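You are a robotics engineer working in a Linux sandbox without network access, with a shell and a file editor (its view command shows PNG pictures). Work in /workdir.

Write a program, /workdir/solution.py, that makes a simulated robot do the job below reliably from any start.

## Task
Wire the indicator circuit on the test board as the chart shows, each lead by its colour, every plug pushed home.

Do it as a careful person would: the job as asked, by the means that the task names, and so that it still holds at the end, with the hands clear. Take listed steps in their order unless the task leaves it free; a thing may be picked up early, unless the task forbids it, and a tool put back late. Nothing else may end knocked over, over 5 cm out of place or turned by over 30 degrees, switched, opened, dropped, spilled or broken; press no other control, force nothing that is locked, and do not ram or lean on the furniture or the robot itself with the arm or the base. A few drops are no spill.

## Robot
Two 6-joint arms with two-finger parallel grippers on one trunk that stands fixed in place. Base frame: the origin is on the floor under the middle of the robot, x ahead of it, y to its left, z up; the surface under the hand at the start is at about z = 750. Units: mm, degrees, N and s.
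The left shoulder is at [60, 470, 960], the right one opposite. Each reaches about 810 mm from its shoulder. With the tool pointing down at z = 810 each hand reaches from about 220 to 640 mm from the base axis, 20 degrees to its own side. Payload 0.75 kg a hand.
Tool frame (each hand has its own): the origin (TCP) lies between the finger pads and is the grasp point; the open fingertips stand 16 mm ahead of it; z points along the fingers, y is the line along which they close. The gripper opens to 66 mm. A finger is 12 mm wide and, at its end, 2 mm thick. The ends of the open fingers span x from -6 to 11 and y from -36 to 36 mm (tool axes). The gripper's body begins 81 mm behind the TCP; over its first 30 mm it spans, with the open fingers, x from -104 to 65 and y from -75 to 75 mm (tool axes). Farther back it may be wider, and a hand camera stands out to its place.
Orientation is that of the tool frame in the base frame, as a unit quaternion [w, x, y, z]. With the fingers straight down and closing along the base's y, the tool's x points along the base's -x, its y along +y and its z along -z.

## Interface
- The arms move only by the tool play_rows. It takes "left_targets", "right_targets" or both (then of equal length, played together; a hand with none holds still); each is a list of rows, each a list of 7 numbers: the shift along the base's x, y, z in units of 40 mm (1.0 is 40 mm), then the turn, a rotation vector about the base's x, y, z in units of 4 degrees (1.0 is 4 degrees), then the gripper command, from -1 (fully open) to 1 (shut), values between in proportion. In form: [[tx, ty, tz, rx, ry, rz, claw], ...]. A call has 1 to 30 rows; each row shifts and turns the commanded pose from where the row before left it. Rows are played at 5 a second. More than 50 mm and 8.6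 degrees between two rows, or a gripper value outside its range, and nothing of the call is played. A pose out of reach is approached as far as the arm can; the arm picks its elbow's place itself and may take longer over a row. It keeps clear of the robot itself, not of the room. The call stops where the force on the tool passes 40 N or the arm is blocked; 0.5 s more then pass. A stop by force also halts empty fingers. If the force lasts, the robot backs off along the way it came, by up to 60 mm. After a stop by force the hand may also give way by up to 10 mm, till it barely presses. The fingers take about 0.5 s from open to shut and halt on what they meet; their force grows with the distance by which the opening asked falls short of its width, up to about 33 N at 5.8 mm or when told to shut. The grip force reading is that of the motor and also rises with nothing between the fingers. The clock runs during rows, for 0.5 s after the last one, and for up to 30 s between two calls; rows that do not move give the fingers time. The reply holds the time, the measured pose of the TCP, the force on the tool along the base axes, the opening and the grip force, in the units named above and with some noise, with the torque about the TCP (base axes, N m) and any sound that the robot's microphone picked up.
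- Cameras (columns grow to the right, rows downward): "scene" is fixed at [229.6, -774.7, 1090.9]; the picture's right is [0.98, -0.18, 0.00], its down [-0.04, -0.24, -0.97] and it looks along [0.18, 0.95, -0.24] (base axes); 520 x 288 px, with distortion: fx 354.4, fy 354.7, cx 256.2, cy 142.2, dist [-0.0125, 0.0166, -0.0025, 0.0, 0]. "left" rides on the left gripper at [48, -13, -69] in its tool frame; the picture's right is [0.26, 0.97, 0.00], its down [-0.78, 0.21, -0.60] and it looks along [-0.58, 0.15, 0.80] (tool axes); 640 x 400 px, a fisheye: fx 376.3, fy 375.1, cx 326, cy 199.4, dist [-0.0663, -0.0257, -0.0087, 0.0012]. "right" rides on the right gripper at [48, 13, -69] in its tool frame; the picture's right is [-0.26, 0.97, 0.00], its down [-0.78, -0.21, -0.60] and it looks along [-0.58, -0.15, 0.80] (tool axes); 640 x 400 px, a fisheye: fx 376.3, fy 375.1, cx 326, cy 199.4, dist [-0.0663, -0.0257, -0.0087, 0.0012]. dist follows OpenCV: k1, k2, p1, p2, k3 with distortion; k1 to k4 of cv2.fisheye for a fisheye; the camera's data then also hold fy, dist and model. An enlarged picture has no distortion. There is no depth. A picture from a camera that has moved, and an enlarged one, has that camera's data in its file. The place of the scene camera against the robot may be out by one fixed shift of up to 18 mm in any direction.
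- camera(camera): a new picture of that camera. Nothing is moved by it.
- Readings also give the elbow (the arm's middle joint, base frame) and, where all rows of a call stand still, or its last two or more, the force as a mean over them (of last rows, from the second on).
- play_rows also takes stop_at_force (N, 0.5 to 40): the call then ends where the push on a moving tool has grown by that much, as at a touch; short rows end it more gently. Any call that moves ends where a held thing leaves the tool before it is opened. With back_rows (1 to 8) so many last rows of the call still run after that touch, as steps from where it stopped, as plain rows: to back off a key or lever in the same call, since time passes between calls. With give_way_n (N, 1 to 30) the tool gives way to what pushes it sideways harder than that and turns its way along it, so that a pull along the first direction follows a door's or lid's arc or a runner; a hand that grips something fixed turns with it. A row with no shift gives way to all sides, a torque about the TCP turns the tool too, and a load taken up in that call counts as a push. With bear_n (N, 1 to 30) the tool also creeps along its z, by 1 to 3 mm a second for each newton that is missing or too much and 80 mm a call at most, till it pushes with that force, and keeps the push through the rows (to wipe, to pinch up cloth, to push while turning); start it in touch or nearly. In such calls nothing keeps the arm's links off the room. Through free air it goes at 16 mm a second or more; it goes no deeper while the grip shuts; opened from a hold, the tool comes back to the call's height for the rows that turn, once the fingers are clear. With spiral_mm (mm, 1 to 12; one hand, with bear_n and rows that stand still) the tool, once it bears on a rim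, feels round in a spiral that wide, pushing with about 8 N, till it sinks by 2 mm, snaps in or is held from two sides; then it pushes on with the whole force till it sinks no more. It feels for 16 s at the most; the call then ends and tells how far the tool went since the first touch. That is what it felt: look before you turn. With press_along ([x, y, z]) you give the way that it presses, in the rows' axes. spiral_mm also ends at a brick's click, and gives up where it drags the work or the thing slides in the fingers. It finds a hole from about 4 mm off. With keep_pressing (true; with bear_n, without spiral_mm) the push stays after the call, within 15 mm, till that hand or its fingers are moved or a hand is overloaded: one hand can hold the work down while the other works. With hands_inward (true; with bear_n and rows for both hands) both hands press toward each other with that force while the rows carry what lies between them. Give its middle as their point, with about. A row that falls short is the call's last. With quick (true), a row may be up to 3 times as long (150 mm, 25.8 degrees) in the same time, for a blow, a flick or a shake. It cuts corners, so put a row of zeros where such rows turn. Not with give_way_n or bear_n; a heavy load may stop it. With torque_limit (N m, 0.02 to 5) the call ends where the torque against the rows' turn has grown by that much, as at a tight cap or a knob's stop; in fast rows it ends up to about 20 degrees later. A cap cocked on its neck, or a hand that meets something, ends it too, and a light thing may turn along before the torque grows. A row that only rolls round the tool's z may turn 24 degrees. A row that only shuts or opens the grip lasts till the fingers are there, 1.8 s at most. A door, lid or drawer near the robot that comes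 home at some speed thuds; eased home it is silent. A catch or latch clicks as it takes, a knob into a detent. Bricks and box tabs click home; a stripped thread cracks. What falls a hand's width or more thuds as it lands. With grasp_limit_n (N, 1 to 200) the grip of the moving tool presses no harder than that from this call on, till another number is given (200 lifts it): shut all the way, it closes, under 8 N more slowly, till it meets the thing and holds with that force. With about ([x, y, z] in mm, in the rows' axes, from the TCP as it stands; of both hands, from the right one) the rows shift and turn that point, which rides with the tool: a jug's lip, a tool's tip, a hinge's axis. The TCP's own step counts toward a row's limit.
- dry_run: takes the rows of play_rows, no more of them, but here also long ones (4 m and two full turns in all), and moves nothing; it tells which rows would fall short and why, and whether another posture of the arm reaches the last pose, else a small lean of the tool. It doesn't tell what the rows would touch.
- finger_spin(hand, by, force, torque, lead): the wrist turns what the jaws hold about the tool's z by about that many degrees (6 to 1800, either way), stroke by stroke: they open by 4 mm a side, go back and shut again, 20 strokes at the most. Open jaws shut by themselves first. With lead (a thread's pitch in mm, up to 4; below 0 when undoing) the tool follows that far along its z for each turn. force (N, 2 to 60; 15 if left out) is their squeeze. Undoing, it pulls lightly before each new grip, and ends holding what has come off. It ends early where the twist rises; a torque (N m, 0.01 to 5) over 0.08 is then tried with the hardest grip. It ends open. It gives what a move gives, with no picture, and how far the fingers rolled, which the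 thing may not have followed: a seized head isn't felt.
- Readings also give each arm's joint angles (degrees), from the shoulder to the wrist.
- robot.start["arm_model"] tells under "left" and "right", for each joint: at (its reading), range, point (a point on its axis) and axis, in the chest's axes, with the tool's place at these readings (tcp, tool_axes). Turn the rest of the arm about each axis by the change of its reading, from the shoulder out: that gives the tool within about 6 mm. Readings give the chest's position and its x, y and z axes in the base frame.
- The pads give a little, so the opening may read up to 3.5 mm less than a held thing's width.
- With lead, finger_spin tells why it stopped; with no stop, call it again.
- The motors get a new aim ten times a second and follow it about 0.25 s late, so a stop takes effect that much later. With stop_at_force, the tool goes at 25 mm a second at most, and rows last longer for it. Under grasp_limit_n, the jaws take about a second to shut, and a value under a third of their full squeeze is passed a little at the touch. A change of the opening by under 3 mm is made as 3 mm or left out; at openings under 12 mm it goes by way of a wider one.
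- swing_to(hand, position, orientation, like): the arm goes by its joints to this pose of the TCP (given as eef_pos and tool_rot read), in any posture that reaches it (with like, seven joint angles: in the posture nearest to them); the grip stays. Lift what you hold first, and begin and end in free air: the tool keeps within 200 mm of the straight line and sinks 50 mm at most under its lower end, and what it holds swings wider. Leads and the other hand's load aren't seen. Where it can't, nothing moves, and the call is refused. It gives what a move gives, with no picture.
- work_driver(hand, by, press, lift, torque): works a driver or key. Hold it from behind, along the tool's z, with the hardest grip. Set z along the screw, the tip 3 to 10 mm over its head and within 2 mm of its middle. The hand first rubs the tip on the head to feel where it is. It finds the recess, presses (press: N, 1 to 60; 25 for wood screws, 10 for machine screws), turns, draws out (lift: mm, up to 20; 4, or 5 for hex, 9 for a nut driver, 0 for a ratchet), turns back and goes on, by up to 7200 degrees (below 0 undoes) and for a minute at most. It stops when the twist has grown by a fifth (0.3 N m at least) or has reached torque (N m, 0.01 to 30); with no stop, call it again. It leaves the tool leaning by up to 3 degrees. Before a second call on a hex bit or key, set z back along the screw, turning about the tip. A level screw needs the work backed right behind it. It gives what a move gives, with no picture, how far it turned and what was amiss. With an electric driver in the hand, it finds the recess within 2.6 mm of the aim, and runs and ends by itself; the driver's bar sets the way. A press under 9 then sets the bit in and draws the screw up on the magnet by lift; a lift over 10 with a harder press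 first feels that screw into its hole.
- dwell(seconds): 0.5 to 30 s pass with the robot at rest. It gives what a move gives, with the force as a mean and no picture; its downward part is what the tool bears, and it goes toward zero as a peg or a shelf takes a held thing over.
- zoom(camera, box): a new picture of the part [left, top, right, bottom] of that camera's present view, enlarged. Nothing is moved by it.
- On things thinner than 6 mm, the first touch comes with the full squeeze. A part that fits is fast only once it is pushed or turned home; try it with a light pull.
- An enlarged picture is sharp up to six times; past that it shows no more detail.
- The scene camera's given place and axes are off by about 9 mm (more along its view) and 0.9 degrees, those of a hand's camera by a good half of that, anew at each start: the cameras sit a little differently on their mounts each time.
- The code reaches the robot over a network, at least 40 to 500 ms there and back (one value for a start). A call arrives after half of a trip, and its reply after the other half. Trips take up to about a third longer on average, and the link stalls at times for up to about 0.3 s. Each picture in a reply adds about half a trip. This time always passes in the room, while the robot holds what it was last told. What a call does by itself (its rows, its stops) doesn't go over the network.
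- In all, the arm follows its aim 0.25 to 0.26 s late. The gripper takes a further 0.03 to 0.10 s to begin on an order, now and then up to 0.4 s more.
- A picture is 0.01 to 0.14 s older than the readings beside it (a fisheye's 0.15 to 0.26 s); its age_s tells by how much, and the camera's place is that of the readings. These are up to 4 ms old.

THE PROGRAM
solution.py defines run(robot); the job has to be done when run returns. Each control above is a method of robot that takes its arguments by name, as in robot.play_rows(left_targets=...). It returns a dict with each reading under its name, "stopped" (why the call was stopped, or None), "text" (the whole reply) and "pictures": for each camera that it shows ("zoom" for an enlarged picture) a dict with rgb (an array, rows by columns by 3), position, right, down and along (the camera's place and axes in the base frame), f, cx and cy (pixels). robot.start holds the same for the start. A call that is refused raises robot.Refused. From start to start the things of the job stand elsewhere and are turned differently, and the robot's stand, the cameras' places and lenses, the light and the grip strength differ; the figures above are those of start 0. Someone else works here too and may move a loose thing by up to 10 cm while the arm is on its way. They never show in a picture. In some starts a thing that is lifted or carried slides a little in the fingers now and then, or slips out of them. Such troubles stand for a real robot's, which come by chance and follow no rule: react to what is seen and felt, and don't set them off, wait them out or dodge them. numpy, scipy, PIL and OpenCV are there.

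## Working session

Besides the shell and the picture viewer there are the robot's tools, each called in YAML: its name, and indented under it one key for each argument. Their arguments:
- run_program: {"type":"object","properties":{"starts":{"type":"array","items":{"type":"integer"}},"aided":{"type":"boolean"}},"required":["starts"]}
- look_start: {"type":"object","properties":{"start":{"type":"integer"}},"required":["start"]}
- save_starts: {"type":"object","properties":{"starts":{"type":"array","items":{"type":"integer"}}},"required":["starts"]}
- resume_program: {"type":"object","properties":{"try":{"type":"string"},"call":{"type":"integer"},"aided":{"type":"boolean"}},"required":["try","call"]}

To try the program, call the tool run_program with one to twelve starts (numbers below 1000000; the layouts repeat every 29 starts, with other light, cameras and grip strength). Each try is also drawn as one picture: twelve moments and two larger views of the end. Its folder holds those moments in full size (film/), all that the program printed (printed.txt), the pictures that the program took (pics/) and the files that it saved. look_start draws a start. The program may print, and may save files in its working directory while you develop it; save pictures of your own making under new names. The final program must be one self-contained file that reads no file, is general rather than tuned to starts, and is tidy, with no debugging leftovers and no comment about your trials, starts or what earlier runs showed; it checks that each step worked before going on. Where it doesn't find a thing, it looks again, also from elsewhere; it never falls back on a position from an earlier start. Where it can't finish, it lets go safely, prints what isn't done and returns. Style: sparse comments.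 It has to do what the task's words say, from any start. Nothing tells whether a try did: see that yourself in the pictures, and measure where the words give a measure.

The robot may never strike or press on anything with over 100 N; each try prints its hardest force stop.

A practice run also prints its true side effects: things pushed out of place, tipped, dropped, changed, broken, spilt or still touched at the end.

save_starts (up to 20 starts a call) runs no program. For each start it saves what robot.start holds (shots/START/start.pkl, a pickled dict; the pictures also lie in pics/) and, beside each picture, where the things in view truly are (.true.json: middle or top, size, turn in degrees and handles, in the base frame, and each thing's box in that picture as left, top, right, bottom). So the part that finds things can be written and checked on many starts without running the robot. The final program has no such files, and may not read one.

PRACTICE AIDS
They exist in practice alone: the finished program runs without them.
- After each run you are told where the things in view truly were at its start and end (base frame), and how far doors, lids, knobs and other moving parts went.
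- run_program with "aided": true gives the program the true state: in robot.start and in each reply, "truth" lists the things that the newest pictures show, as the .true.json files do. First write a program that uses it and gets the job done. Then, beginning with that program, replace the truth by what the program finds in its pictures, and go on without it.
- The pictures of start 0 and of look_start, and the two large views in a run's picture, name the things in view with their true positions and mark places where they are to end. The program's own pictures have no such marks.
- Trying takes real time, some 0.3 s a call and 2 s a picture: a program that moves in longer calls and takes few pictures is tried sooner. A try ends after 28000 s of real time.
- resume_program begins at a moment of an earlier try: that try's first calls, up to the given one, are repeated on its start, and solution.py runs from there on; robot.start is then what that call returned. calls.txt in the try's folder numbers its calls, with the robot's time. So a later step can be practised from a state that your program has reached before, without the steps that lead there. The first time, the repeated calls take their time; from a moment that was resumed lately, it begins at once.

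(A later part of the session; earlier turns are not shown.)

```bash
cd /workdir && cat src/i_job.py dev/dbg.py dev/build.py
```

```text
from h_hand import *

# ---------------------------------------------------------------- planning

# Leans toward the pin at which a plug can go straight to a socket, and those that do for laying it elsewhere.
LEANS, OTHER_LEANS = (38, 35, 32), (20, 30, 10, 0, -10, -20)
# How far from its socket a lead reaches across the table.
SPAN = 290.0


def direct_way(rig, plug, index, margin=2.0):
    """The cheapest (cost, arm, lean) that takes a loose plug straight to a socket; None if there is none."""
    ways = []
    for arm in rig.arms:
        lean = next((lean for lean in LEANS if can_grasp(arm, plug, lean, margin)), None)
        azimuth = None if lean is None else plugging_azimuth(arm, gripped(lean), index)
        if azimuth is not None:
            ways.append((0.6 * (LEANS[0] - lean) + 0.08 * abs(azimuth - 8 * arm.side), arm, lean))
    return min(ways, key=lambda way: way[0], default=None)


def dragged(plug, socket):
    """Where a plug is likely to lie once the other end of its lead is in a socket."""
    out = (plug.centre - socket) * [1, 1, 0]
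    if np.linalg.norm(out) < SPAN:
        return plug
    return Plug(plug.centre - out + SPAN * unit(out), out)


def resting_places(rig, start, anchor, others):
    """Free places (cost, plug) on the table for a lead's end that is now at start, its other end at an anchor."""
    places = []
    for x in np.arange(-235, -109, 25):
        for y in np.arange(-275, 326, 25):
            spot = apply(rig.board(), [x, y, TABLE + RADIUS - SOCKET_HEIGHT])
            out = (spot - anchor) * [1, 1, 0]
            crowd = min((np.linalg.norm(spot - other.centre) for other in others), default=100.0)
            stretch = np.linalg.norm(out) - (SPAN - 35 if anchor[2] > TABLE + 30 else 370)
            cost = 0.01 * np.linalg.norm(spot - start) + 0.03 * abs(stretch) + 0.2 * max(60 - crowd, 0)
            if -90 < stretch < (40 if anchor[2] > TABLE + 30 else 150):
                places.append((cost, Plug(spot, out)))
    return sorted(places, key=lambda place: place[0])


def best_place(rig, grasps, places, indices):
    """The cheapest (cost, arm, lean, place) from which the plug can then go straight to one of the sockets."""
    best = None
    for cost, place in places:
        if best is not None and cost > best[0]:
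            break
        grasp = next((grasp for grasp in grasps if can_grasp(grasp[0], place, grasp[1])), None)
        if grasp is None:
            continue
        onward = [direct_way(rig, place, index, 7.0) for index in indices]
        cost += 2 * min((way[0] for way in onward if way), default=10 + 0.03 * abs(place.centre[1]))
        if best is None or cost < best[0]:
            best = (cost, *grasp, place)
    return best


def first_moves(rig, pair, plugs):
    """Ways (cost, plug, socket, arm, lean) to put one end of a loose lead in so that the other stays handy."""
    moves = []
    for plug, other in (plugs, plugs[::-1]):
        for index, second in (pair, pair[::-1]):
            way = direct_way(rig, plug, index)
            if way is None:
                continue
            span = np.linalg.norm((other.centre - rig.socket(index))[:2])
            left = dragged(other, rig.socket(index))
            onward = direct_way(rig, left, second)
            cost = way[0] + (8 if onward is None else onward[0]) + 0.05 * max(230 - span, 0) + 0.01 * max(span - SPAN, 0)
            cost += 0.3 * max(apply(inverse(rig.board()), left.centre)[0] + 85, 0)
            moves.append((cost, plug, index, *way[1:]))
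    return moves


class Wiring:
    """Works through the chart lead by lead, looking again after whatever goes amiss."""

    def __init__(self, rig, chart):
        self.rig, self.chart = rig, chart
        self.loose = survey(rig, {colour: 2 for colour in chart})
        self.stale = {colour for colour, plugs in self.loose.items() if len(plugs) < 2}
        self.setbacks = dict.fromkeys(chart, 0)
        self.missed = []

    def free(self, colour):
        return [index for index in self.chart[colour] if index not in self.rig.seated]

    def next_colour(self):
        """A begun lead first, then the one nearest to the board; a lead that gives trouble waits."""
        def rank(colour):
            depth = np.mean([plug.centre[0] for plug in self.loose[colour]] or [0.0])
            return self.setbacks[colour] // 3, len(self.free(colour)), -depth

        return min((c for c in self.chart if self.free(c) and self.setbacks[c] < 9), key=rank, default=None)

    def places(self, colour, start):
        """Where the end of a lead that is now at start may be laid."""
        ends = [self.rig.socket(i) for i in self.chart[colour] if i in self.rig.seated]
        ends += sorted((plug.centre for plug in self.loose[colour]), key=lambda end: -np.linalg.norm(end - start))
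        anchor = ends[0] if ends and np.linalg.norm(ends[0] - start) > 20 else apply(self.rig.board(), [-90, 0, -43])
        others = [plug for other, plugs in self.loose.items() if other != colour and self.free(other) for plug in plugs]
        return resting_places(self.rig, start, anchor, others)

    def caution(self, plug):
        return 6 * sum(np.linalg.norm(plug.centre - spot) < 25 for spot in self.missed)

    def pick(self, arm, colour, plug, lean):
        self.missed.append(plug.centre)
        take(arm, colour, plug, lean)
        self.missed.pop()
        self.loose[colour].remove(plug)

    def put_down(self, arm, colour):
        """Lays the plug that an arm holds where it can be taken again."""
        lean = 90 - angle_between(arm.load.axis, UP)
        grasps = [(arm, float(np.clip(lean + extra, -20, LEANS[0]))) for extra in (0, -12, -24)]
        way = best_place(self.rig, grasps, self.places(colour, arm.pose()[:3, 3]), self.free(colour))
        if way is None:
            raise Unfinished(f"there is no place to lay a {colour} plug")
        log('== put down', colour, arm.name, way[3].centre.round(), round(heading(way[3].axis)), self.rig.robot.n)  #D
        lay_down(arm, way[3], way[2])
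        self.loose[colour].append(way[3])

    def advance(self, colour):
        """One move with a lead: an end into its socket, or to a handier place, or out again to free the other."""
        rig, free = self.rig, self.free(colour)
        if colour in self.stale:
            self.loose[colour] = survey(rig, {colour: len(free)}, [plug.centre for plug in self.loose[colour]])[colour]
        self.stale.add(colour)
        plugs = self.loose[colour]
        log('plugs', colour, [(p.centre.round().tolist(), round(heading(p.axis)), round(p.quality, 2)) for p in plugs])  #D
        if len(plugs) == 2:
            moves = first_moves(rig, free, plugs)
        else:
            ways = [(direct_way(rig, plug, free[0]), plug) for plug in plugs if len(free) == 1]
            moves = [(way[0], plug, free[0], *way[1:]) for way, plug in ways if way]
        moves = [move for move in moves if self.caution(move[1]) < 12]
        if moves:
            cost, plug, index, arm, lean = min(moves, key=lambda move: move[0] + self.caution(move[1]))
            log('==', colour, plug.centre.round(), round(heading(plug.axis)), index, arm.name, lean, round(cost, 1), rig.robot.n)  #D
            self.pick(arm, colour, plug, lean)
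            self.loose[colour] = [dragged(other, rig.socket(index)) for other in plugs]
            plug_in(arm, colour, index)
            return
        ways = []
        for plug in plugs:
            grasps = [(arm, lean) for lean in OTHER_LEANS for arm in rig.arms if can_grasp(arm, plug, lean)]
            way = best_place(rig, grasps, self.places(colour, plug.centre), free)
            if way is not None and self.caution(plug) < 24:
                ways.append((way[0] + self.caution(plug), plug, *way[1:]))
        if ways:
            cost, plug, arm, lean, place = min(ways, key=lambda way: way[0])
            log('== relay', colour, plug.centre.round(), round(heading(plug.axis)), arm.name, lean, place.centre.round(), round(heading(place.axis)), round(cost, 1), rig.robot.n)  #D
            self.setbacks[colour] += 0.5
            self.pick(arm, colour, plug, lean)
            lay_down(arm, place, lean)
            self.loose[colour].append(place)
        elif len(free) == 1:
            log('== unplug', colour, rig.robot.n)  #D
            self.setbacks[colour] += 1
            self.put_down(unplug(rig, sum(self.chart[colour]) - free[0], 0.0), colour)
        else:
            raise Unfinished(f"no {colour} plug can be reached")

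    def inspect(self):
        """Checks every plugged socket; plugs that stand proud are put in anew. Tells whether all was well."""
        sound = True
        for index, colour in sorted(self.rig.seated.items()):
            gap = inspect_socket(self.rig, index, colour)
            if gap is not None and gap < HOME:
                continue
            log('!! inspect', index, colour, gap)  #D
            sound = False
            self.stale.add(colour)
            if gap is None:
                del self.rig.seated[index]
            else:
                self.attempt(colour, lambda: plug_in(unplug(self.rig, index, gap), colour, index))
        return sound

    def attempt(self, colour, step):
        try:
            step()
        except (Unfinished, Stopped) as trouble:
            log('!!', colour, trouble, self.rig.robot.n)  #D
            self.setbacks[colour] += 1
            for arm in self.rig.arms:
                self.recover(arm, colour)

    def recover(self, arm, colour):
        """Gets a hand empty and clear of the work."""
        if arm.parked():
            return
        try:
            if holding(arm) and arm.load is not None:
                rise(arm)
                self.put_down(arm, colour)
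        except (Unfinished, Stopped) as trouble:
            log('!! in recovery', trouble)  #D
            pass
        withdraw(arm)

    def work(self):
        for _ in range(4):
            while (colour := self.next_colour()) is not None:
                self.attempt(colour, lambda: self.advance(colour))
            if self.inspect():
                return


def rise(arm):
    """Up and back from the board, by the shortest way."""
    T = arm.pose()
    near = apply(inverse(arm.rig.board()), T[:3, 3])[0] > -70
    arm.slide(shifted(T, 25 * UP))
    if near:
        arm.slide(shifted(T, 30 * UP - 60 * arm.rig.board()[:3, 0]))


def withdraw(arm):
    """Lets go and takes the hand to its resting place."""
    for _ in range(3):
        try:
            arm.open_to(NARROW + 3)
            if arm.pose()[2, 3] < SOCKET_HEIGHT + 70:
                rise(arm)
            arm.park()
            return
        except Stopped:
            continue


def run(robot):
    rig = Rig(robot)
    rig = begin(robot)  #D
    chart = None
    try:
        find_board(rig)
        chart = read_chart(rig)
        Wiring(rig, chart).work()
    except (Unfinished, Stopped, robot.Refused) as trouble:
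        print(f"Stopped early: {trouble}.")
    except Exception:  #D
        import traceback; traceback.print_exc(); log(traceback.format_exc())  #D
    for arm in rig.arms:
        withdraw(arm)
    missing = [f"{colour} in socket {i + 1}" for colour, pair in (chart or {}).items() for i in pair if i not in rig.seated]
    if chart is None or missing:
        print("Not done:", ", ".join(missing) + " (counted from the left)" if chart else "no lead is wired")
    finish(rig)  #D
import pickle, time
np.set_printoptions(precision=2, suppress=True, linewidth=200)
DBG = dict(n=0, truth=None)
_locate = Arm.locate
def _pic(self, box=None):
    robot = self.rig.robot
    r = robot.camera(camera=self.name) if box is None else robot.zoom(camera=self.name, box=[int(v) for v in box])
    p = r["pictures"][self.name if box is None else "zoom"]
    v = View(p); DBG['n'] += 1; v.n = DBG['n']; DBG['truth'] = r.get('truth')
    d = dict(p); d['rgb'] = cv2.imencode('.png', np.asarray(p['rgb']), [cv2.IMWRITE_PNG_COMPRESSION, 1])[1]; d.update(truth=r.get('truth'), arm=self.name, mount=self.mount, pose=self.pose(), width=self.width(), state=self.rig.state.copy(),
                          seated=dict(self.rig.seated), load=None if self.load is None else (self.load.centre, self.load.axis), read=self.read())
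    pickle.dump(d, open('v%03d.pkl' % v.n, 'wb'))
    return v
Arm.picture = _pic
def tp(colour, near=None):
    th = DBG['truth']
    if th is None: return None
    th = th['things'] if isinstance(th, dict) else th
    P = [(np.array(t['centre']), t['tilt']) for t in th if t['name'] == colour + ' plug']
    return P if near is None or not P else min(P, key=lambda p: np.linalg.norm(p[0] - near))
LENS = {}
class Counted:
    def __init__(s, r, n=0): s.r, s.n, s.start, s.Refused, s.rig, s.ctx = r, n, r.start, r.Refused, None, {}
    def __getattr__(s, name):
        f = getattr(s.r, name)
        def call(**k):
            out = f(**k); s.n += 1
            if s.rig is not None and name == 'play_rows':
                g = s.rig
                s.ctx[s.n] = dict(state=g.state.copy(), doubt=g.doubt.astype(np.float32), seated=dict(g.seated), n=DBG['n'],
                    arms=[dict(lens=LENS[a.name], name=a.name, side=a.side, errors=a.errors, mount=a.mount, command=a.command, grip=a.grip, drift=a.drift, trim=a.trim,
                               load=None if a.load is None else (a.load.centre, a.load.axis)) for a in g.arms])
            return out
        return call
    def save(s): pickle.dump(s.ctx, open('ctx.pkl', 'wb'))
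def begin(robot):
    if 'CTX' not in globals():
        robot = Counted(robot); robot.rig = Rig(robot)
        for k in ('left', 'right'): LENS[k] = {a: b for a, b in robot.start['pictures'][k].items() if a != 'rgb'}
        return robot.rig
    import base64
    n, c = pickle.loads(base64.b64decode(CTX)); robot = Counted(robot, n)
    g = robot.rig = Rig.__new__(Rig); g.robot, g.reply, g.state, g.doubt, g.seated, g.arms = robot, robot.start, c['state'], c['doubt'].astype(float), c['seated'], []
    DBG['n'] = c['n']
    for d in c['arms']:
        a = Arm.__new__(Arm); a.__dict__.update(d); a.rig = g; LENS[a.name] = d['lens']; a.lens = View(dict(d['lens'], rgb=np.zeros((400, 640, 3), np.uint8))); a.load = d['load'] and Plug(*d['load']); g.arms.append(a)
    return g
LOG = []; SEEN = [None]; CAL = []
def log(*a, end='\n'):
    LOG.append(' '.join(map(str, a)) + end)
def sound(rig):
    return [l for l in rig.reply['text'].split('\n') if 'sound' in l.lower() or 'click' in l.lower()] or ''
def report(arm, colour, load):
    s = SEEN[0]; p = load.moved(arm.pose()); o = arm.rig.socket(DBG['i']); t = tp(colour, p.centre)
    if t and s: CAL.append((colour, arm.name, DBG['i'], DBG['n'], p.centre - o, p.axis, t[0], t[1], load.centre, load.axis, load is arm.load))
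    log(DBG['n'], f'c{arm.rig.robot.n}', 'tip', (p.at(TIP) - o).round(1), 'mid', (p.centre - o)[:2].round(1), 'load', load.centre.round(1), round(angle_between(load.axis, UP), 1), round(load.quality, 2),
        s and f'{s.matched:.0f}/{s.expected:.0f}', t and (t[0].astype(int).tolist(), t[1]))
def finish(rig):
    rig.robot.save(); open('log.txt', 'w').write(''.join(LOG)); pickle.dump(CAL, open('cal.pkl', 'wb'))
    print('seated', len(rig.seated), 'troubles', sum(l[:2] == '!!' for l in LOG), 'relays', sum(l[:8] == '== relay' for l in LOG), 'calls', rig.robot.n)
import sys,glob,re
# build.py final | build.py [extra files]
final=sys.argv[1:]==['final']
out=[]
for f in sorted(glob.glob('/workdir/src/?_*.py')):
    t=re.sub(r'^from [a-z]_\w+ import \*\n+','',open(f).read(),flags=re.M)
    if final: t=re.sub(r'^.*#D\n','',t,flags=re.M)
    out.append(t.strip('\n'))
if not final:
    for f in ['/workdir/dev/dbg.py']+sys.argv[1:]: out.append(open(f).read().strip('\n'))
open('/workdir/solution.py','w').write('\n\n\n'.join(out)+'\n')
compile(open('/workdir/solution.py').read(),'s','exec')
```

```bash
cd /workdir && cat src/b_fit.py src/c_board.py src/d_plug.py
```

```text
from a_geom import *


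# ---------------------------------------------------------------- outline fitting

def outline_in(view, points, tangents, outward):
    """Pixels and outward picture normals of an outline given in the camera's frame."""
    px, ahead, out = view.project(np.stack([points, points + 0.05 * tangents, points + 0.05 * outward]))
    normal = unit((ahead - px)[:, ::-1] * [1, -1])
    normal *= np.where(np.sum(normal * (out - px), 1) < 0, -1.0, 1.0)[:, None]
    return px, normal


def find_edges(image, px, normal, reach, signed):
    """Offset along each normal of the likeliest edge (brighter inside where signed), and its strength."""
    step = 0.5 if reach < 10 else 1.0
    span = 2 if reach < 20 else 3
    count = int(np.ceil(reach / step)) + 1
    s = np.arange(-count - span, count + span + 1) * step
    grid = px[:, None] + s[None, :, None] * normal[:, None]
    side = normal[:, None, ::-1] * [1, -1]
    profile = (sample(image, grid - side) + sample(image, grid) + sample(image, grid + side)) / 3
    drop = profile[:, :-2 * span] - profile[:, 2 * span:]
    if drop.ndim == 3:
        drop = np.linalg.norm(drop, axis=2)
    elif not signed:
        drop = np.abs(drop)
    s = s[span:-span]
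    left, mid, right = drop[:, :-2], drop[:, 1:-1], drop[:, 2:]
    merit = np.where((mid >= left) & (mid > right), mid * np.exp(-0.7 * (s[1:-1] / reach) ** 2), 0.0)
    best = merit.argmax(1)
    rows = np.arange(len(px))
    a, b, c = left[rows, best], mid[rows, best], right[rows, best]
    offset = s[1:-1][best] + step * np.clip(0.5 * (a - c) / np.minimum(a - 2 * b + c, -1e-6), -0.5, 0.5)
    return offset, np.where(merit[rows, best] > 0, b, 0.0)


class Trace:
    """One outline to be matched in one picture; shape(x) gives points, tangents, outward directions, weights."""

    def __init__(self, view, image, shape, contrast, signed=True, scale=1.0, hidden=None):
        self.view, self.image, self.shape = view, image, shape
        self.contrast, self.signed, self.scale, self.hidden = contrast, signed, scale, hidden

    def measure(self, x, reach):
        points, tangents, outward, weight = self.shape(x)
        self.px, self.normal = outline_in(self.view, points, tangents, outward)
        self.seen = weight * (self.view.inside(self.px, 3) & (points[:, 2] > 5))
        if self.hidden is not None:
            self.seen = self.seen * (sample(self.hidden, self.px[None])[0] < 0.5)
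        self.offset, strength = find_edges(self.image, self.px, self.normal, max(reach * self.scale, 1.5), self.signed)
        self.weight = self.seen * np.clip(1.5 * strength / self.contrast - 0.5, 0, 1)

    def moved(self, x):
        return np.sum((self.view.project(self.shape(x)[0]) - self.px) * self.normal, 1)

    def step(self, x, gap):
        """Mean drop of the image across the outline."""
        points, tangents, outward, weight = self.shape(x)
        px, normal = outline_in(self.view, points, tangents, outward)
        inner, outer = sample(self.image, np.stack([px - gap * self.scale * normal, px + gap * self.scale * normal]))
        return float(np.mean(weight * self.view.inside(px) * np.clip((inner - outer) / self.contrast, -3, 3)))

    def matched(self, tolerance=1.2):
        return self.weight * (np.abs(self.offset) < tolerance * max(self.scale, 1.0))

    def share(self, tolerance=1.2):
        return float(self.matched(tolerance).sum() / max(self.seen.sum(), 1e-6))


def fit(traces, x, spread, reaches, prior=None):
    """Robust least squares of outlines on picture edges; x is held to the prior within spread."""
    x = np.array(x, float)
    prior = x.copy() if prior is None else np.asarray(prior, float)
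    stiffness = np.diag(1.0 / np.square(spread))
    information = stiffness
    for reach in reaches:
        for trace in traces:
            trace.measure(x, reach)
        J = np.concatenate([np.stack([t.moved(x + 0.02 * e) for e in np.eye(len(x))], 1) / (0.02 * t.scale)
                            for t in traces])
        offset = np.concatenate([t.offset / t.scale for t in traces])
        weight = np.concatenate([t.weight for t in traces])
        change = np.zeros(len(x))
        for tolerance in np.maximum(reach * np.array([0.6, 0.4, 0.25, 0.18, 0.18]), 0.3):
            w = weight / (1 + ((offset - J @ change) / tolerance) ** 2) ** 2 / (1.5 * tolerance) ** 2
            information = J.T @ (J * w[:, None]) + stiffness
            change = np.linalg.solve(information, J.T @ (w * offset) + stiffness @ (prior - x))
        x += change
    for trace in traces:
        trace.measure(x, 2.0)
    return x, information


def nudged(T, x, about=(0.0, 0.0, 0.0)):
    """Frame T shifted by x[:3] and turned by x[3:6] about one of its own points."""
    pivot = apply(T, about)
    R = turn(x[3:6])
    return frame(R @ T[:3, :3], R @ (T[:3, 3] - pivot) + pivot + x[:3])
from b_fit import *

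# ---------------------------------------------------------------- the fingers in the hand camera

# Outline of the +y finger near its end in the tool frame, y counted from its pad.
FINGER_EDGE = np.array([[14.4, 15.9, -14], [8.6, 1.8, 16], [8.6, -0.2, 16], [-1.4, -0.2, 16], [-12.1, 3.0, -14]])
FINGER_ROOT = np.array([[26, 1, -37], [24, 22, -38], [25, 1, -56], [22, 27, -56], [-24, 6, -44], [-24, 25, -50]])


def finger_outline(width):
    points, tangents, outward = [], [], []
    for side in (1, -1):
        corners = (FINGER_EDGE + [0, width / 2, 0]) * [1, side, 1]
        for i, count, out in ((0, 16, (1, side, 0)), (2, 6, (0, -side, 0)), (3, 16, (0, -side, 0))):
            edge = corners[i + 1] - corners[i]
            points.append(corners[i] + (np.arange(count)[:, None] + 0.5) / count * edge)
            tangents.append(np.tile(unit(edge), (count, 1)))
            outward.append(np.tile(out, (count, 1)))
    return [np.concatenate(part).astype(float) for part in (points, tangents, outward)]


def finger_mask(view, mount, width, margin=4):
    """Where the fingers hide the scene; mount is the camera's frame in the tool frame."""
    mask = np.zeros(view.rgb.shape[:2], np.uint8)
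    corners = np.concatenate([FINGER_EDGE, FINGER_ROOT]) + [0, width / 2, 0]
    share = np.linspace(0, 1, 5)[:, None, None, None]
    body = (share * corners[:, None] + (1 - share) * corners[None]).reshape(-1, 3)
    for side in (1, -1):
        px = view.project(apply(inverse(mount), body * [1, side, 1]))
        cv2.fillConvexPoly(mask, cv2.convexHull(np.clip(px, -8000, 8000).astype(np.int32)), 1)
    size = 2 * int(margin * view.scale) + 1
    return cv2.dilate(mask, np.ones((size, size), np.uint8)).astype(np.float32)


def fit_mount(views, mount):
    """The camera's true frame in the tool frame, from the fingers' outlines in (view, opening) pairs."""
    traces = []
    for view, width in views:
        points, tangents, outward = finger_outline(width)

        def shape(x, points=points, tangents=tangents, outward=outward):
            T = inverse(shifted(mount, mount[:3, :3] @ x))
            return apply(T, points), tangents @ T[:3, :3].T, outward @ T[:3, :3].T, np.ones(len(points))

        dark = -np.log(blur(view.rgb.max(2), 0.8) + 25)
        traces.append(Trace(view, dark, shape, 0.25, scale=view.scale))
    grid = np.stack(np.meshgrid(np.arange(-11, 11.1), np.arange(-11, 11.1), np.arange(-18, 18.1, 2)), -1).reshape(-1, 3)
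    merit = np.zeros(len(grid))
    for trace in traces:
        points, tangents, outward, _ = (part[::2] for part in trace.shape(np.zeros(3)))
        normal = outline_in(trace.view, points, tangents, outward)[1] * 4 * trace.scale
        px = trace.view.project(points - grid[:, None])
        merit += np.clip(sample(trace.image, px - normal) - sample(trace.image, px + normal), -0.5, 0.5).mean(1)
    x, _ = fit(traces, grid[merit.argmax()], [8, 8, 12], [5, 3, 2, 1.5])
    return shifted(mount, mount[:3, :3] @ x), min(trace.share() for trace in traces)


# ---------------------------------------------------------------- the test board

# Board frame: origin amid the row of sockets on the white tops, x toward the chart, y to the left.
TOP_WIDTH, TOP_DEPTH, TOP_PLATE, PITCH, PAIR, RING = 94.6, 56.6, 1.2, 112.0, 48.0, 6.6
SOCKET_HEIGHT = 793.0
MODULES = np.array([1.5, 0.5, -0.5, -1.5]) * PITCH
SOCKETS = np.array([[0.0, y + side * PAIR / 2, 0.0] for y in MODULES for side in (1, -1)])


def board_outline():
    points, outward, ring = [], [], []
    for y in MODULES:
        for normal, half, other, count in (((1, 0, 0), TOP_DEPTH, TOP_WIDTH, 22), ((0, 1, 0), TOP_WIDTH, TOP_DEPTH, 14)):
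            for n in (np.array(normal, float), -np.array(normal, float)):
                along = np.linspace(-1, 1, count)[:, None] * (other / 2 - 3) * np.cross(UP, n)
                points.append([0, y, 0] + n * half / 2 + along)
                outward.append(np.tile(n, (count, 1)))
                ring += [-1] * count
    angles = np.linspace(0, 2 * np.pi, 24, endpoint=False)
    radial = np.stack([np.cos(angles), np.sin(angles), 0 * angles], 1)
    for index, socket in enumerate(SOCKETS):
        points.append(socket + RING * radial + 0.25 * UP)
        outward.append(-radial)
        ring += [index] * len(angles)
    return np.concatenate(points), np.concatenate(outward), np.array(ring)


BOARD_POINTS, BOARD_OUTWARD, BOARD_RING = board_outline()


def board_shape(T, taken=()):
    """The white tops' rims and the free sockets' rings, for the board at T in the camera's frame."""
    facing = np.sum((inverse(T)[:3, 3] - BOARD_POINTS) * BOARD_OUTWARD, 1) > 0
    points = BOARD_POINTS - np.outer(facing & (BOARD_RING < 0), TOP_PLATE * UP)
    R = T[:3, :3]
    return apply(T, points), np.cross(UP, BOARD_OUTWARD) @ R.T, BOARD_OUTWARD @ R.T, 1.0 - np.isin(BOARD_RING, taken)


def board_pattern(yaw, cell):
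    x, y = np.meshgrid(np.arange(-110, 110.1, cell), np.arange(-230, 230.1, cell), indexing="ij")
    u, v = (np.stack([x, y, 0 * x], -1) @ rot_z(yaw))[..., :2].transpose(2, 0, 1)
    v = np.abs(v[..., None] - MODULES).min(-1)
    depth = np.minimum(TOP_DEPTH / 2 - np.abs(u), TOP_WIDTH / 2 - v)
    ring = np.hypot(u, v - PAIR / 2)
    lettered = ((u < -10) & (v < 25) & (depth > 2)) | ((u > 10) & (np.abs(v - PAIR / 2) < 11))
    white = (depth > 0) & ~lettered & (ring > RING)
    dark = ((depth < 0) & (depth > -9)) * 1.0 + (ring < RING) * 3.0
    return (white / white.sum() - dark / dark.sum()).astype(np.float32)


def board_candidates(view, guess, reach, yaws, heights, count):
    """Coarse matches of the board's pattern round a guess of its frame, best first."""
    cell = 2.0
    x, y = np.meshgrid(np.arange(-110 - reach[0], 110.1 + reach[0], cell),
                       np.arange(-230 - reach[1], 230.1 + reach[1], cell), indexing="ij")
    white = blur(view.rgb.min(2), 1.2 * view.scale)
    patterns = [board_pattern(yaw, cell) for yaw in yaws]
    found = []
    for z in heights:
        px = view.pixels(apply(guess, np.stack([x, y, z + 0 * x], -1)))
        seen = view.shows(px)
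        if seen.sum() < 200:
            continue
        plan = sample(white, px)
        level = np.percentile(plan[seen], 90)
        plan = (np.clip((plan / (level + 1) - 0.6) / 0.25, -1, 1) * seen).astype(np.float32)
        for yaw, pattern in zip(yaws, patterns):
            merit = cv2.matchTemplate(plan, pattern, cv2.TM_CCORR)
            for i, j in np.argwhere(merit == cv2.dilate(merit, np.ones((15, 15)))):
                found.append((merit[i, j], i * cell - reach[0], j * cell - reach[1], z, yaw))
    chosen = []
    for _, *place, yaw in sorted(found, reverse=True):
        if all(np.hypot(place[0] - other[0], place[1] - other[1]) > 12 for other, _ in chosen):
            chosen.append((place, yaw))
        if len(chosen) == count:
            break
    return [guess @ frame(rot_z(yaw), place) for place, yaw in chosen]


class Sighting:
    """The board's frame in the camera's, fitted to views from one place; taken sockets show no ring."""

    def __init__(self, views, guess, spread, reaches, taken=()):
        T = inverse(views[0].pose) @ guess
        self.pivot = SOCKETS[unit(apply(T, SOCKETS))[:, 2].argmax()]
        self.traces = []
        for view in views:
            white = blur(view.rgb.min(2), 0.7)
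            self.traces.append(Trace(view, white, lambda x: board_shape(nudged(T, x, self.pivot), taken),
                                     0.15 * np.percentile(white, 95), scale=view.scale, hidden=view.hidden))
        x, self.information = fit(self.traces, np.zeros(6), np.repeat(spread, 3), reaches)
        self.frame = nudged(T, x, self.pivot)
        self.matched = sum(trace.matched().sum() for trace in self.traces)
        self.expected = sum(trace.seen.sum() for trace in self.traces)
        self.merit = self.matched - 0.45 * self.expected
        self.sound = self.matched > 45 and self.merit > 0
from c_board import *

# ---------------------------------------------------------------- the plugs

COLOURS = ("red", "yellow", "green", "blue")
RADIUS, PIN_RADIUS = 6.04, 1.66
# Along the plug's axis from the middle of its barrel, the pin ahead.
TAIL, BACK, FACE, TIP = -23.3, -13.15, 13.0, 26.85


def balanced(view):
    """The picture with its colour cast taken out."""
    rgb = blur(view.rgb, 0.7)
    few = rgb[::4, ::4].reshape(-1, 3)
    top = few.max(1)
    pale = few[(few.min(1) > 0.6 * top) & (top > 0.5 * np.percentile(top, 95)) & (top < 250)]
    if len(pale) < 100:
        return rgb
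    cast = np.median(pale / pale.mean(1, keepdims=True), 0)
    return rgb / cast.astype(np.float32)


def tint(rgb, colour):
    """How strongly each pixel shows a lead's colour, in grey levels."""
    r, g, b = np.moveaxis(rgb, -1, 0)
    if colour == "red":
        value = r - np.maximum(g, b) - 1.5 * np.maximum(g - b, 0)
    elif colour == "yellow":
        value = np.minimum(r, g) - b - np.abs(r - g)
    elif colour == "green":
        value = g - 0.5 * (np.maximum(r, b) + r) - 2 * np.maximum(b - 0.85 * g, 0)
    else:
        value = b - 0.5 * (np.maximum(r, g) + r) - 2 * np.maximum(g - 0.8 * b, 0)
    return np.maximum(value, 0).astype(np.float32)


def colour_mask(rgb, colour):
    value = tint(rgb, colour)
    return ((value > 0.2 * rgb.max(-1)) & (value > 12)).astype(np.uint8)


class Plug:
    def __init__(self, centre, axis, quality=0.0):
        self.centre, self.axis, self.quality = np.asarray(centre, float), unit(axis), quality

    def at(self, along):
        return self.centre + np.multiply.outer(along, self.axis)

    def moved(self, T):
        return Plug(apply(T, self.centre), T[:3, :3] @ self.axis, self.quality)

    def varied(self, basis, x):
        """Shifted by x[:3] and tipped by x[3:5] degrees toward the last two axes of a basis."""
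        return Plug(self.centre + basis @ x[:3], self.axis + basis[:, 1:] @ np.radians(x[3:5]))

    def basis(self, up):
        aside = unit(np.cross(up, self.axis))
        return np.stack([self.axis, aside, np.cross(self.axis, aside)], 1)


class Silhouette:
    """Pieces of the outline of a plug that is given in the camera's frame."""

    def __init__(self, plug):
        self.plug = plug
        across = (plug.centre @ plug.axis) * plug.axis - plug.centre
        self.distance = np.linalg.norm(across)
        self.toward = across / self.distance
        self.aside = np.cross(plug.axis, self.toward)

    def flanks(self, along, radius, weight=1.0):
        along, radius, weight = (np.tile(v, 2) for v in np.broadcast_arrays(along, radius, weight))
        side = np.repeat([1.0, -1.0], len(along) // 2)[:, None]
        cos = np.minimum(radius[:, None] / self.distance, 0.99)
        normal = cos * self.toward + side * np.sqrt(1 - cos ** 2) * self.aside
        return self.plug.at(along) + radius[:, None] * normal, np.tile(self.plug.axis, (len(side), 1)), normal, weight

    def rim(self, along, radius, across, weight=1.0):
        ahead = np.sign(along) * self.plug.axis
        u = np.concatenate([across, np.negative(across)])[:, None]
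        depth = np.sqrt(1 - u ** 2) * np.sign(self.plug.at(along) @ ahead)
        points = self.plug.at(along) + radius * (u * self.aside + depth * self.toward)
        return points, np.tile(self.aside, (len(u), 1)), np.tile(ahead, (len(u), 1)), np.full(len(u), weight)

    def body(self, gripped=1.0, front=1.0):
        along = np.linspace(-11.6, 12.1, 12)
        return joined(self.flanks(along, RADIUS, np.where(np.abs(along) < 9, gripped, 1.0)),
                      self.rim(FACE, RADIUS, np.linspace(0.4, 0.8, 5), front),
                      self.rim(BACK, RADIUS, np.linspace(0.72, 0.84, 3)),
                      self.flanks(np.linspace(-15.8, -22.3, 5), np.linspace(3.54, 2.8, 5)))

    def pin(self):
        return joined(self.flanks(np.linspace(16.5, 24.5, 8), PIN_RADIUS), self.rim(TIP - 0.2, 0.8, [0.15, 0.45]))


def joined(*parts):
    return [np.concatenate(part) for part in zip(*parts)]


def fineness(view, plug):
    return float(np.clip(view.focal[0] / np.linalg.norm(plug.centre) / 3.0, 1.0, 4.0))


def fit_lying(view, value, guess, up):
    """Refines a loose plug, given in the camera's frame, on the tint of its colour."""
    basis = guess.basis(up)
    level = max(np.percentile(sample(value, view.project(guess.at(np.linspace(-12, 12, 25)))[None]), 70), 12.0)
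    body = Trace(view, value, lambda x: Silhouette(guess.varied(basis, x)).body(), 0.2 * level,
                 scale=fineness(view, guess), hidden=view.hidden)
    reaches = np.array([6, 4, 2.5, 2]) * np.clip(view.focal[0] / np.linalg.norm(guess.centre) / 2, 1, [1.8, 1.5, 1, 1])
    plug = guess.varied(basis, fit([body], np.zeros(5), [8, 8, 8, 25, 10], reaches)[0])
    ends = sample(value, view.project(plug.at(np.array([[-16.0, -19, -22], [19, 22, 25]])))) > 0.4 * level
    plug.quality = body.matched(1.0).sum() / max(body.seen.sum(), 0.7 * len(body.seen))
    plug.quality *= 0.7 + 0.3 * (ends[0].mean() - ends[1].mean())
    return plug


def find_plugs(view, colour, likely):
    """The loose plugs of one colour in a picture, in the base frame, surest first."""
    pose, rgb = view.pose, balanced(view)
    value = tint(rgb, colour)
    mask = cv2.morphologyEx(colour_mask(rgb, colour) * (view.hidden < 0.5), cv2.MORPH_CLOSE, np.ones((3, 3), np.uint8))
    depth = cv2.distanceTransform(mask, cv2.DIST_L2, 5)
    up = pose[2, :3]

    def on_table(px):
        rays = view.rays(px)
        return rays * np.clip((TABLE + RADIUS - pose[2, 3]) / np.minimum(rays @ up, -0.05), 60, 900)[..., None]

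    found, done = [], np.zeros(mask.shape, bool)
    peaks = np.argwhere((depth >= cv2.dilate(depth, np.ones((7, 7)))) & (depth > 2.5))[:, ::-1]
    for u, v in sorted(peaks.tolist(), key=lambda p: -depth[p[1], p[0]]):
        if done[v, u]:
            continue
        point = on_table(np.array([u, v], float))
        nearer = RADIUS * view.focal[0] / np.linalg.norm(point) / depth[v, u]
        if not 0.45 < nearer < 1.8 or not likely(apply(pose, point * min(1.0, 1.1 * nearer))):
            continue
        labels = cv2.connectedComponents((depth > 0.72 * depth[v, u]).astype(np.uint8))[1]
        blob = labels == labels[v, u]
        done |= blob
        spots = on_table(np.argwhere(blob)[:, ::-1].astype(float))
        if len(spots) < 5:
            continue
        middle = spots.mean(0)
        axis = np.linalg.svd(spots - middle, full_matrices=False)[2][0]
        best = max((fit_lying(view, value, Plug(middle * share + way * axis, way * axis), up)
                    for share in {1.0, min(1.0, round(1.1 * nearer, 1))} for way in (1, -1)),
                   key=lambda plug: plug.quality).moved(pose)
        if best.quality > 0.55 and all(np.linalg.norm(best.centre - other.centre) > 10 for other in found):
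            found.append(best)
    return sorted(found, key=lambda plug: -plug.quality)


def fit_near(view, to_camera, colour, guess, up, spread, tries, gripped=1.0, bare=True):
    """Refines a plug whose place is roughly known; bare tells whether its pin shows."""
    basis, spread = guess.basis(up), np.array(spread, float)

    def outline(x):
        return Silhouette(guess.varied(basis, x).moved(to_camera))

    rgb = balanced(view)
    scale = fineness(view, guess.moved(to_camera))
    purity = blur(tint(rgb, colour) / (rgb.max(2) + 15), 0.5 * scale)
    body = Trace(view, purity, lambda x: outline(x).body(gripped, 1.0 if bare else 0.3), 0.08, scale=scale)
    pin = Trace(view, np.log(rgb + 20), lambda x: outline(x).pin(), 0.2, scale=scale)
    x = max(tries, key=lambda x: body.step(x, 2.5) - 0.02 * np.sum(np.square(x / spread)))
    x, _ = fit([body], x, spread, [4, 3, 2], np.zeros(5))
    x, _ = fit([body, pin] if bare else [body], x, spread, [2, 1.5, 1.2], np.zeros(5))
    plug = guess.varied(basis, x)
    plug.quality = body.share(1.0)
    return plug


def variations(along, aside, tipped=(0,)):
    return [np.array([a, b, 0, 0, c]) for a in along for b in aside for c in tipped]


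def fit_held(view, mount, colour, guess, bare=True):
    """The plug between the fingers, in the tool frame; with its pin hidden only a slide along its axis shows well."""
    normal = unit(np.cross([0.0, 1.0, 0.0], guess.axis))
    if bare:
        spread, tries = [8, 0.8, 2.5, 2, 12], variations(np.arange(-15, 15.1, 0.75), (-0.7, 0, 0.7), range(-24, 25, 12))
    else:
        spread, tries = [4, 0.8, 0.3, 2, 1], variations(np.arange(-8, 4.1, 0.75), (-0.7, 0, 0.7))
    return fit_near(view, inverse(mount), colour, guess, normal, spread, tries, 0.3, bare)


def fit_standing(view, colour, socket):
    """The plug that stands in a socket."""
    toward = unit((view.pose[:3, 3] - socket) * [1, 1, 0])
    return fit_near(view, inverse(view.pose), colour, Plug(socket + FACE * UP, -UP), toward, [8, 2, 0.5, 3, 1],
                    variations(np.arange(-13, 2.1), np.arange(-2, 2.1)), bare=False)
```

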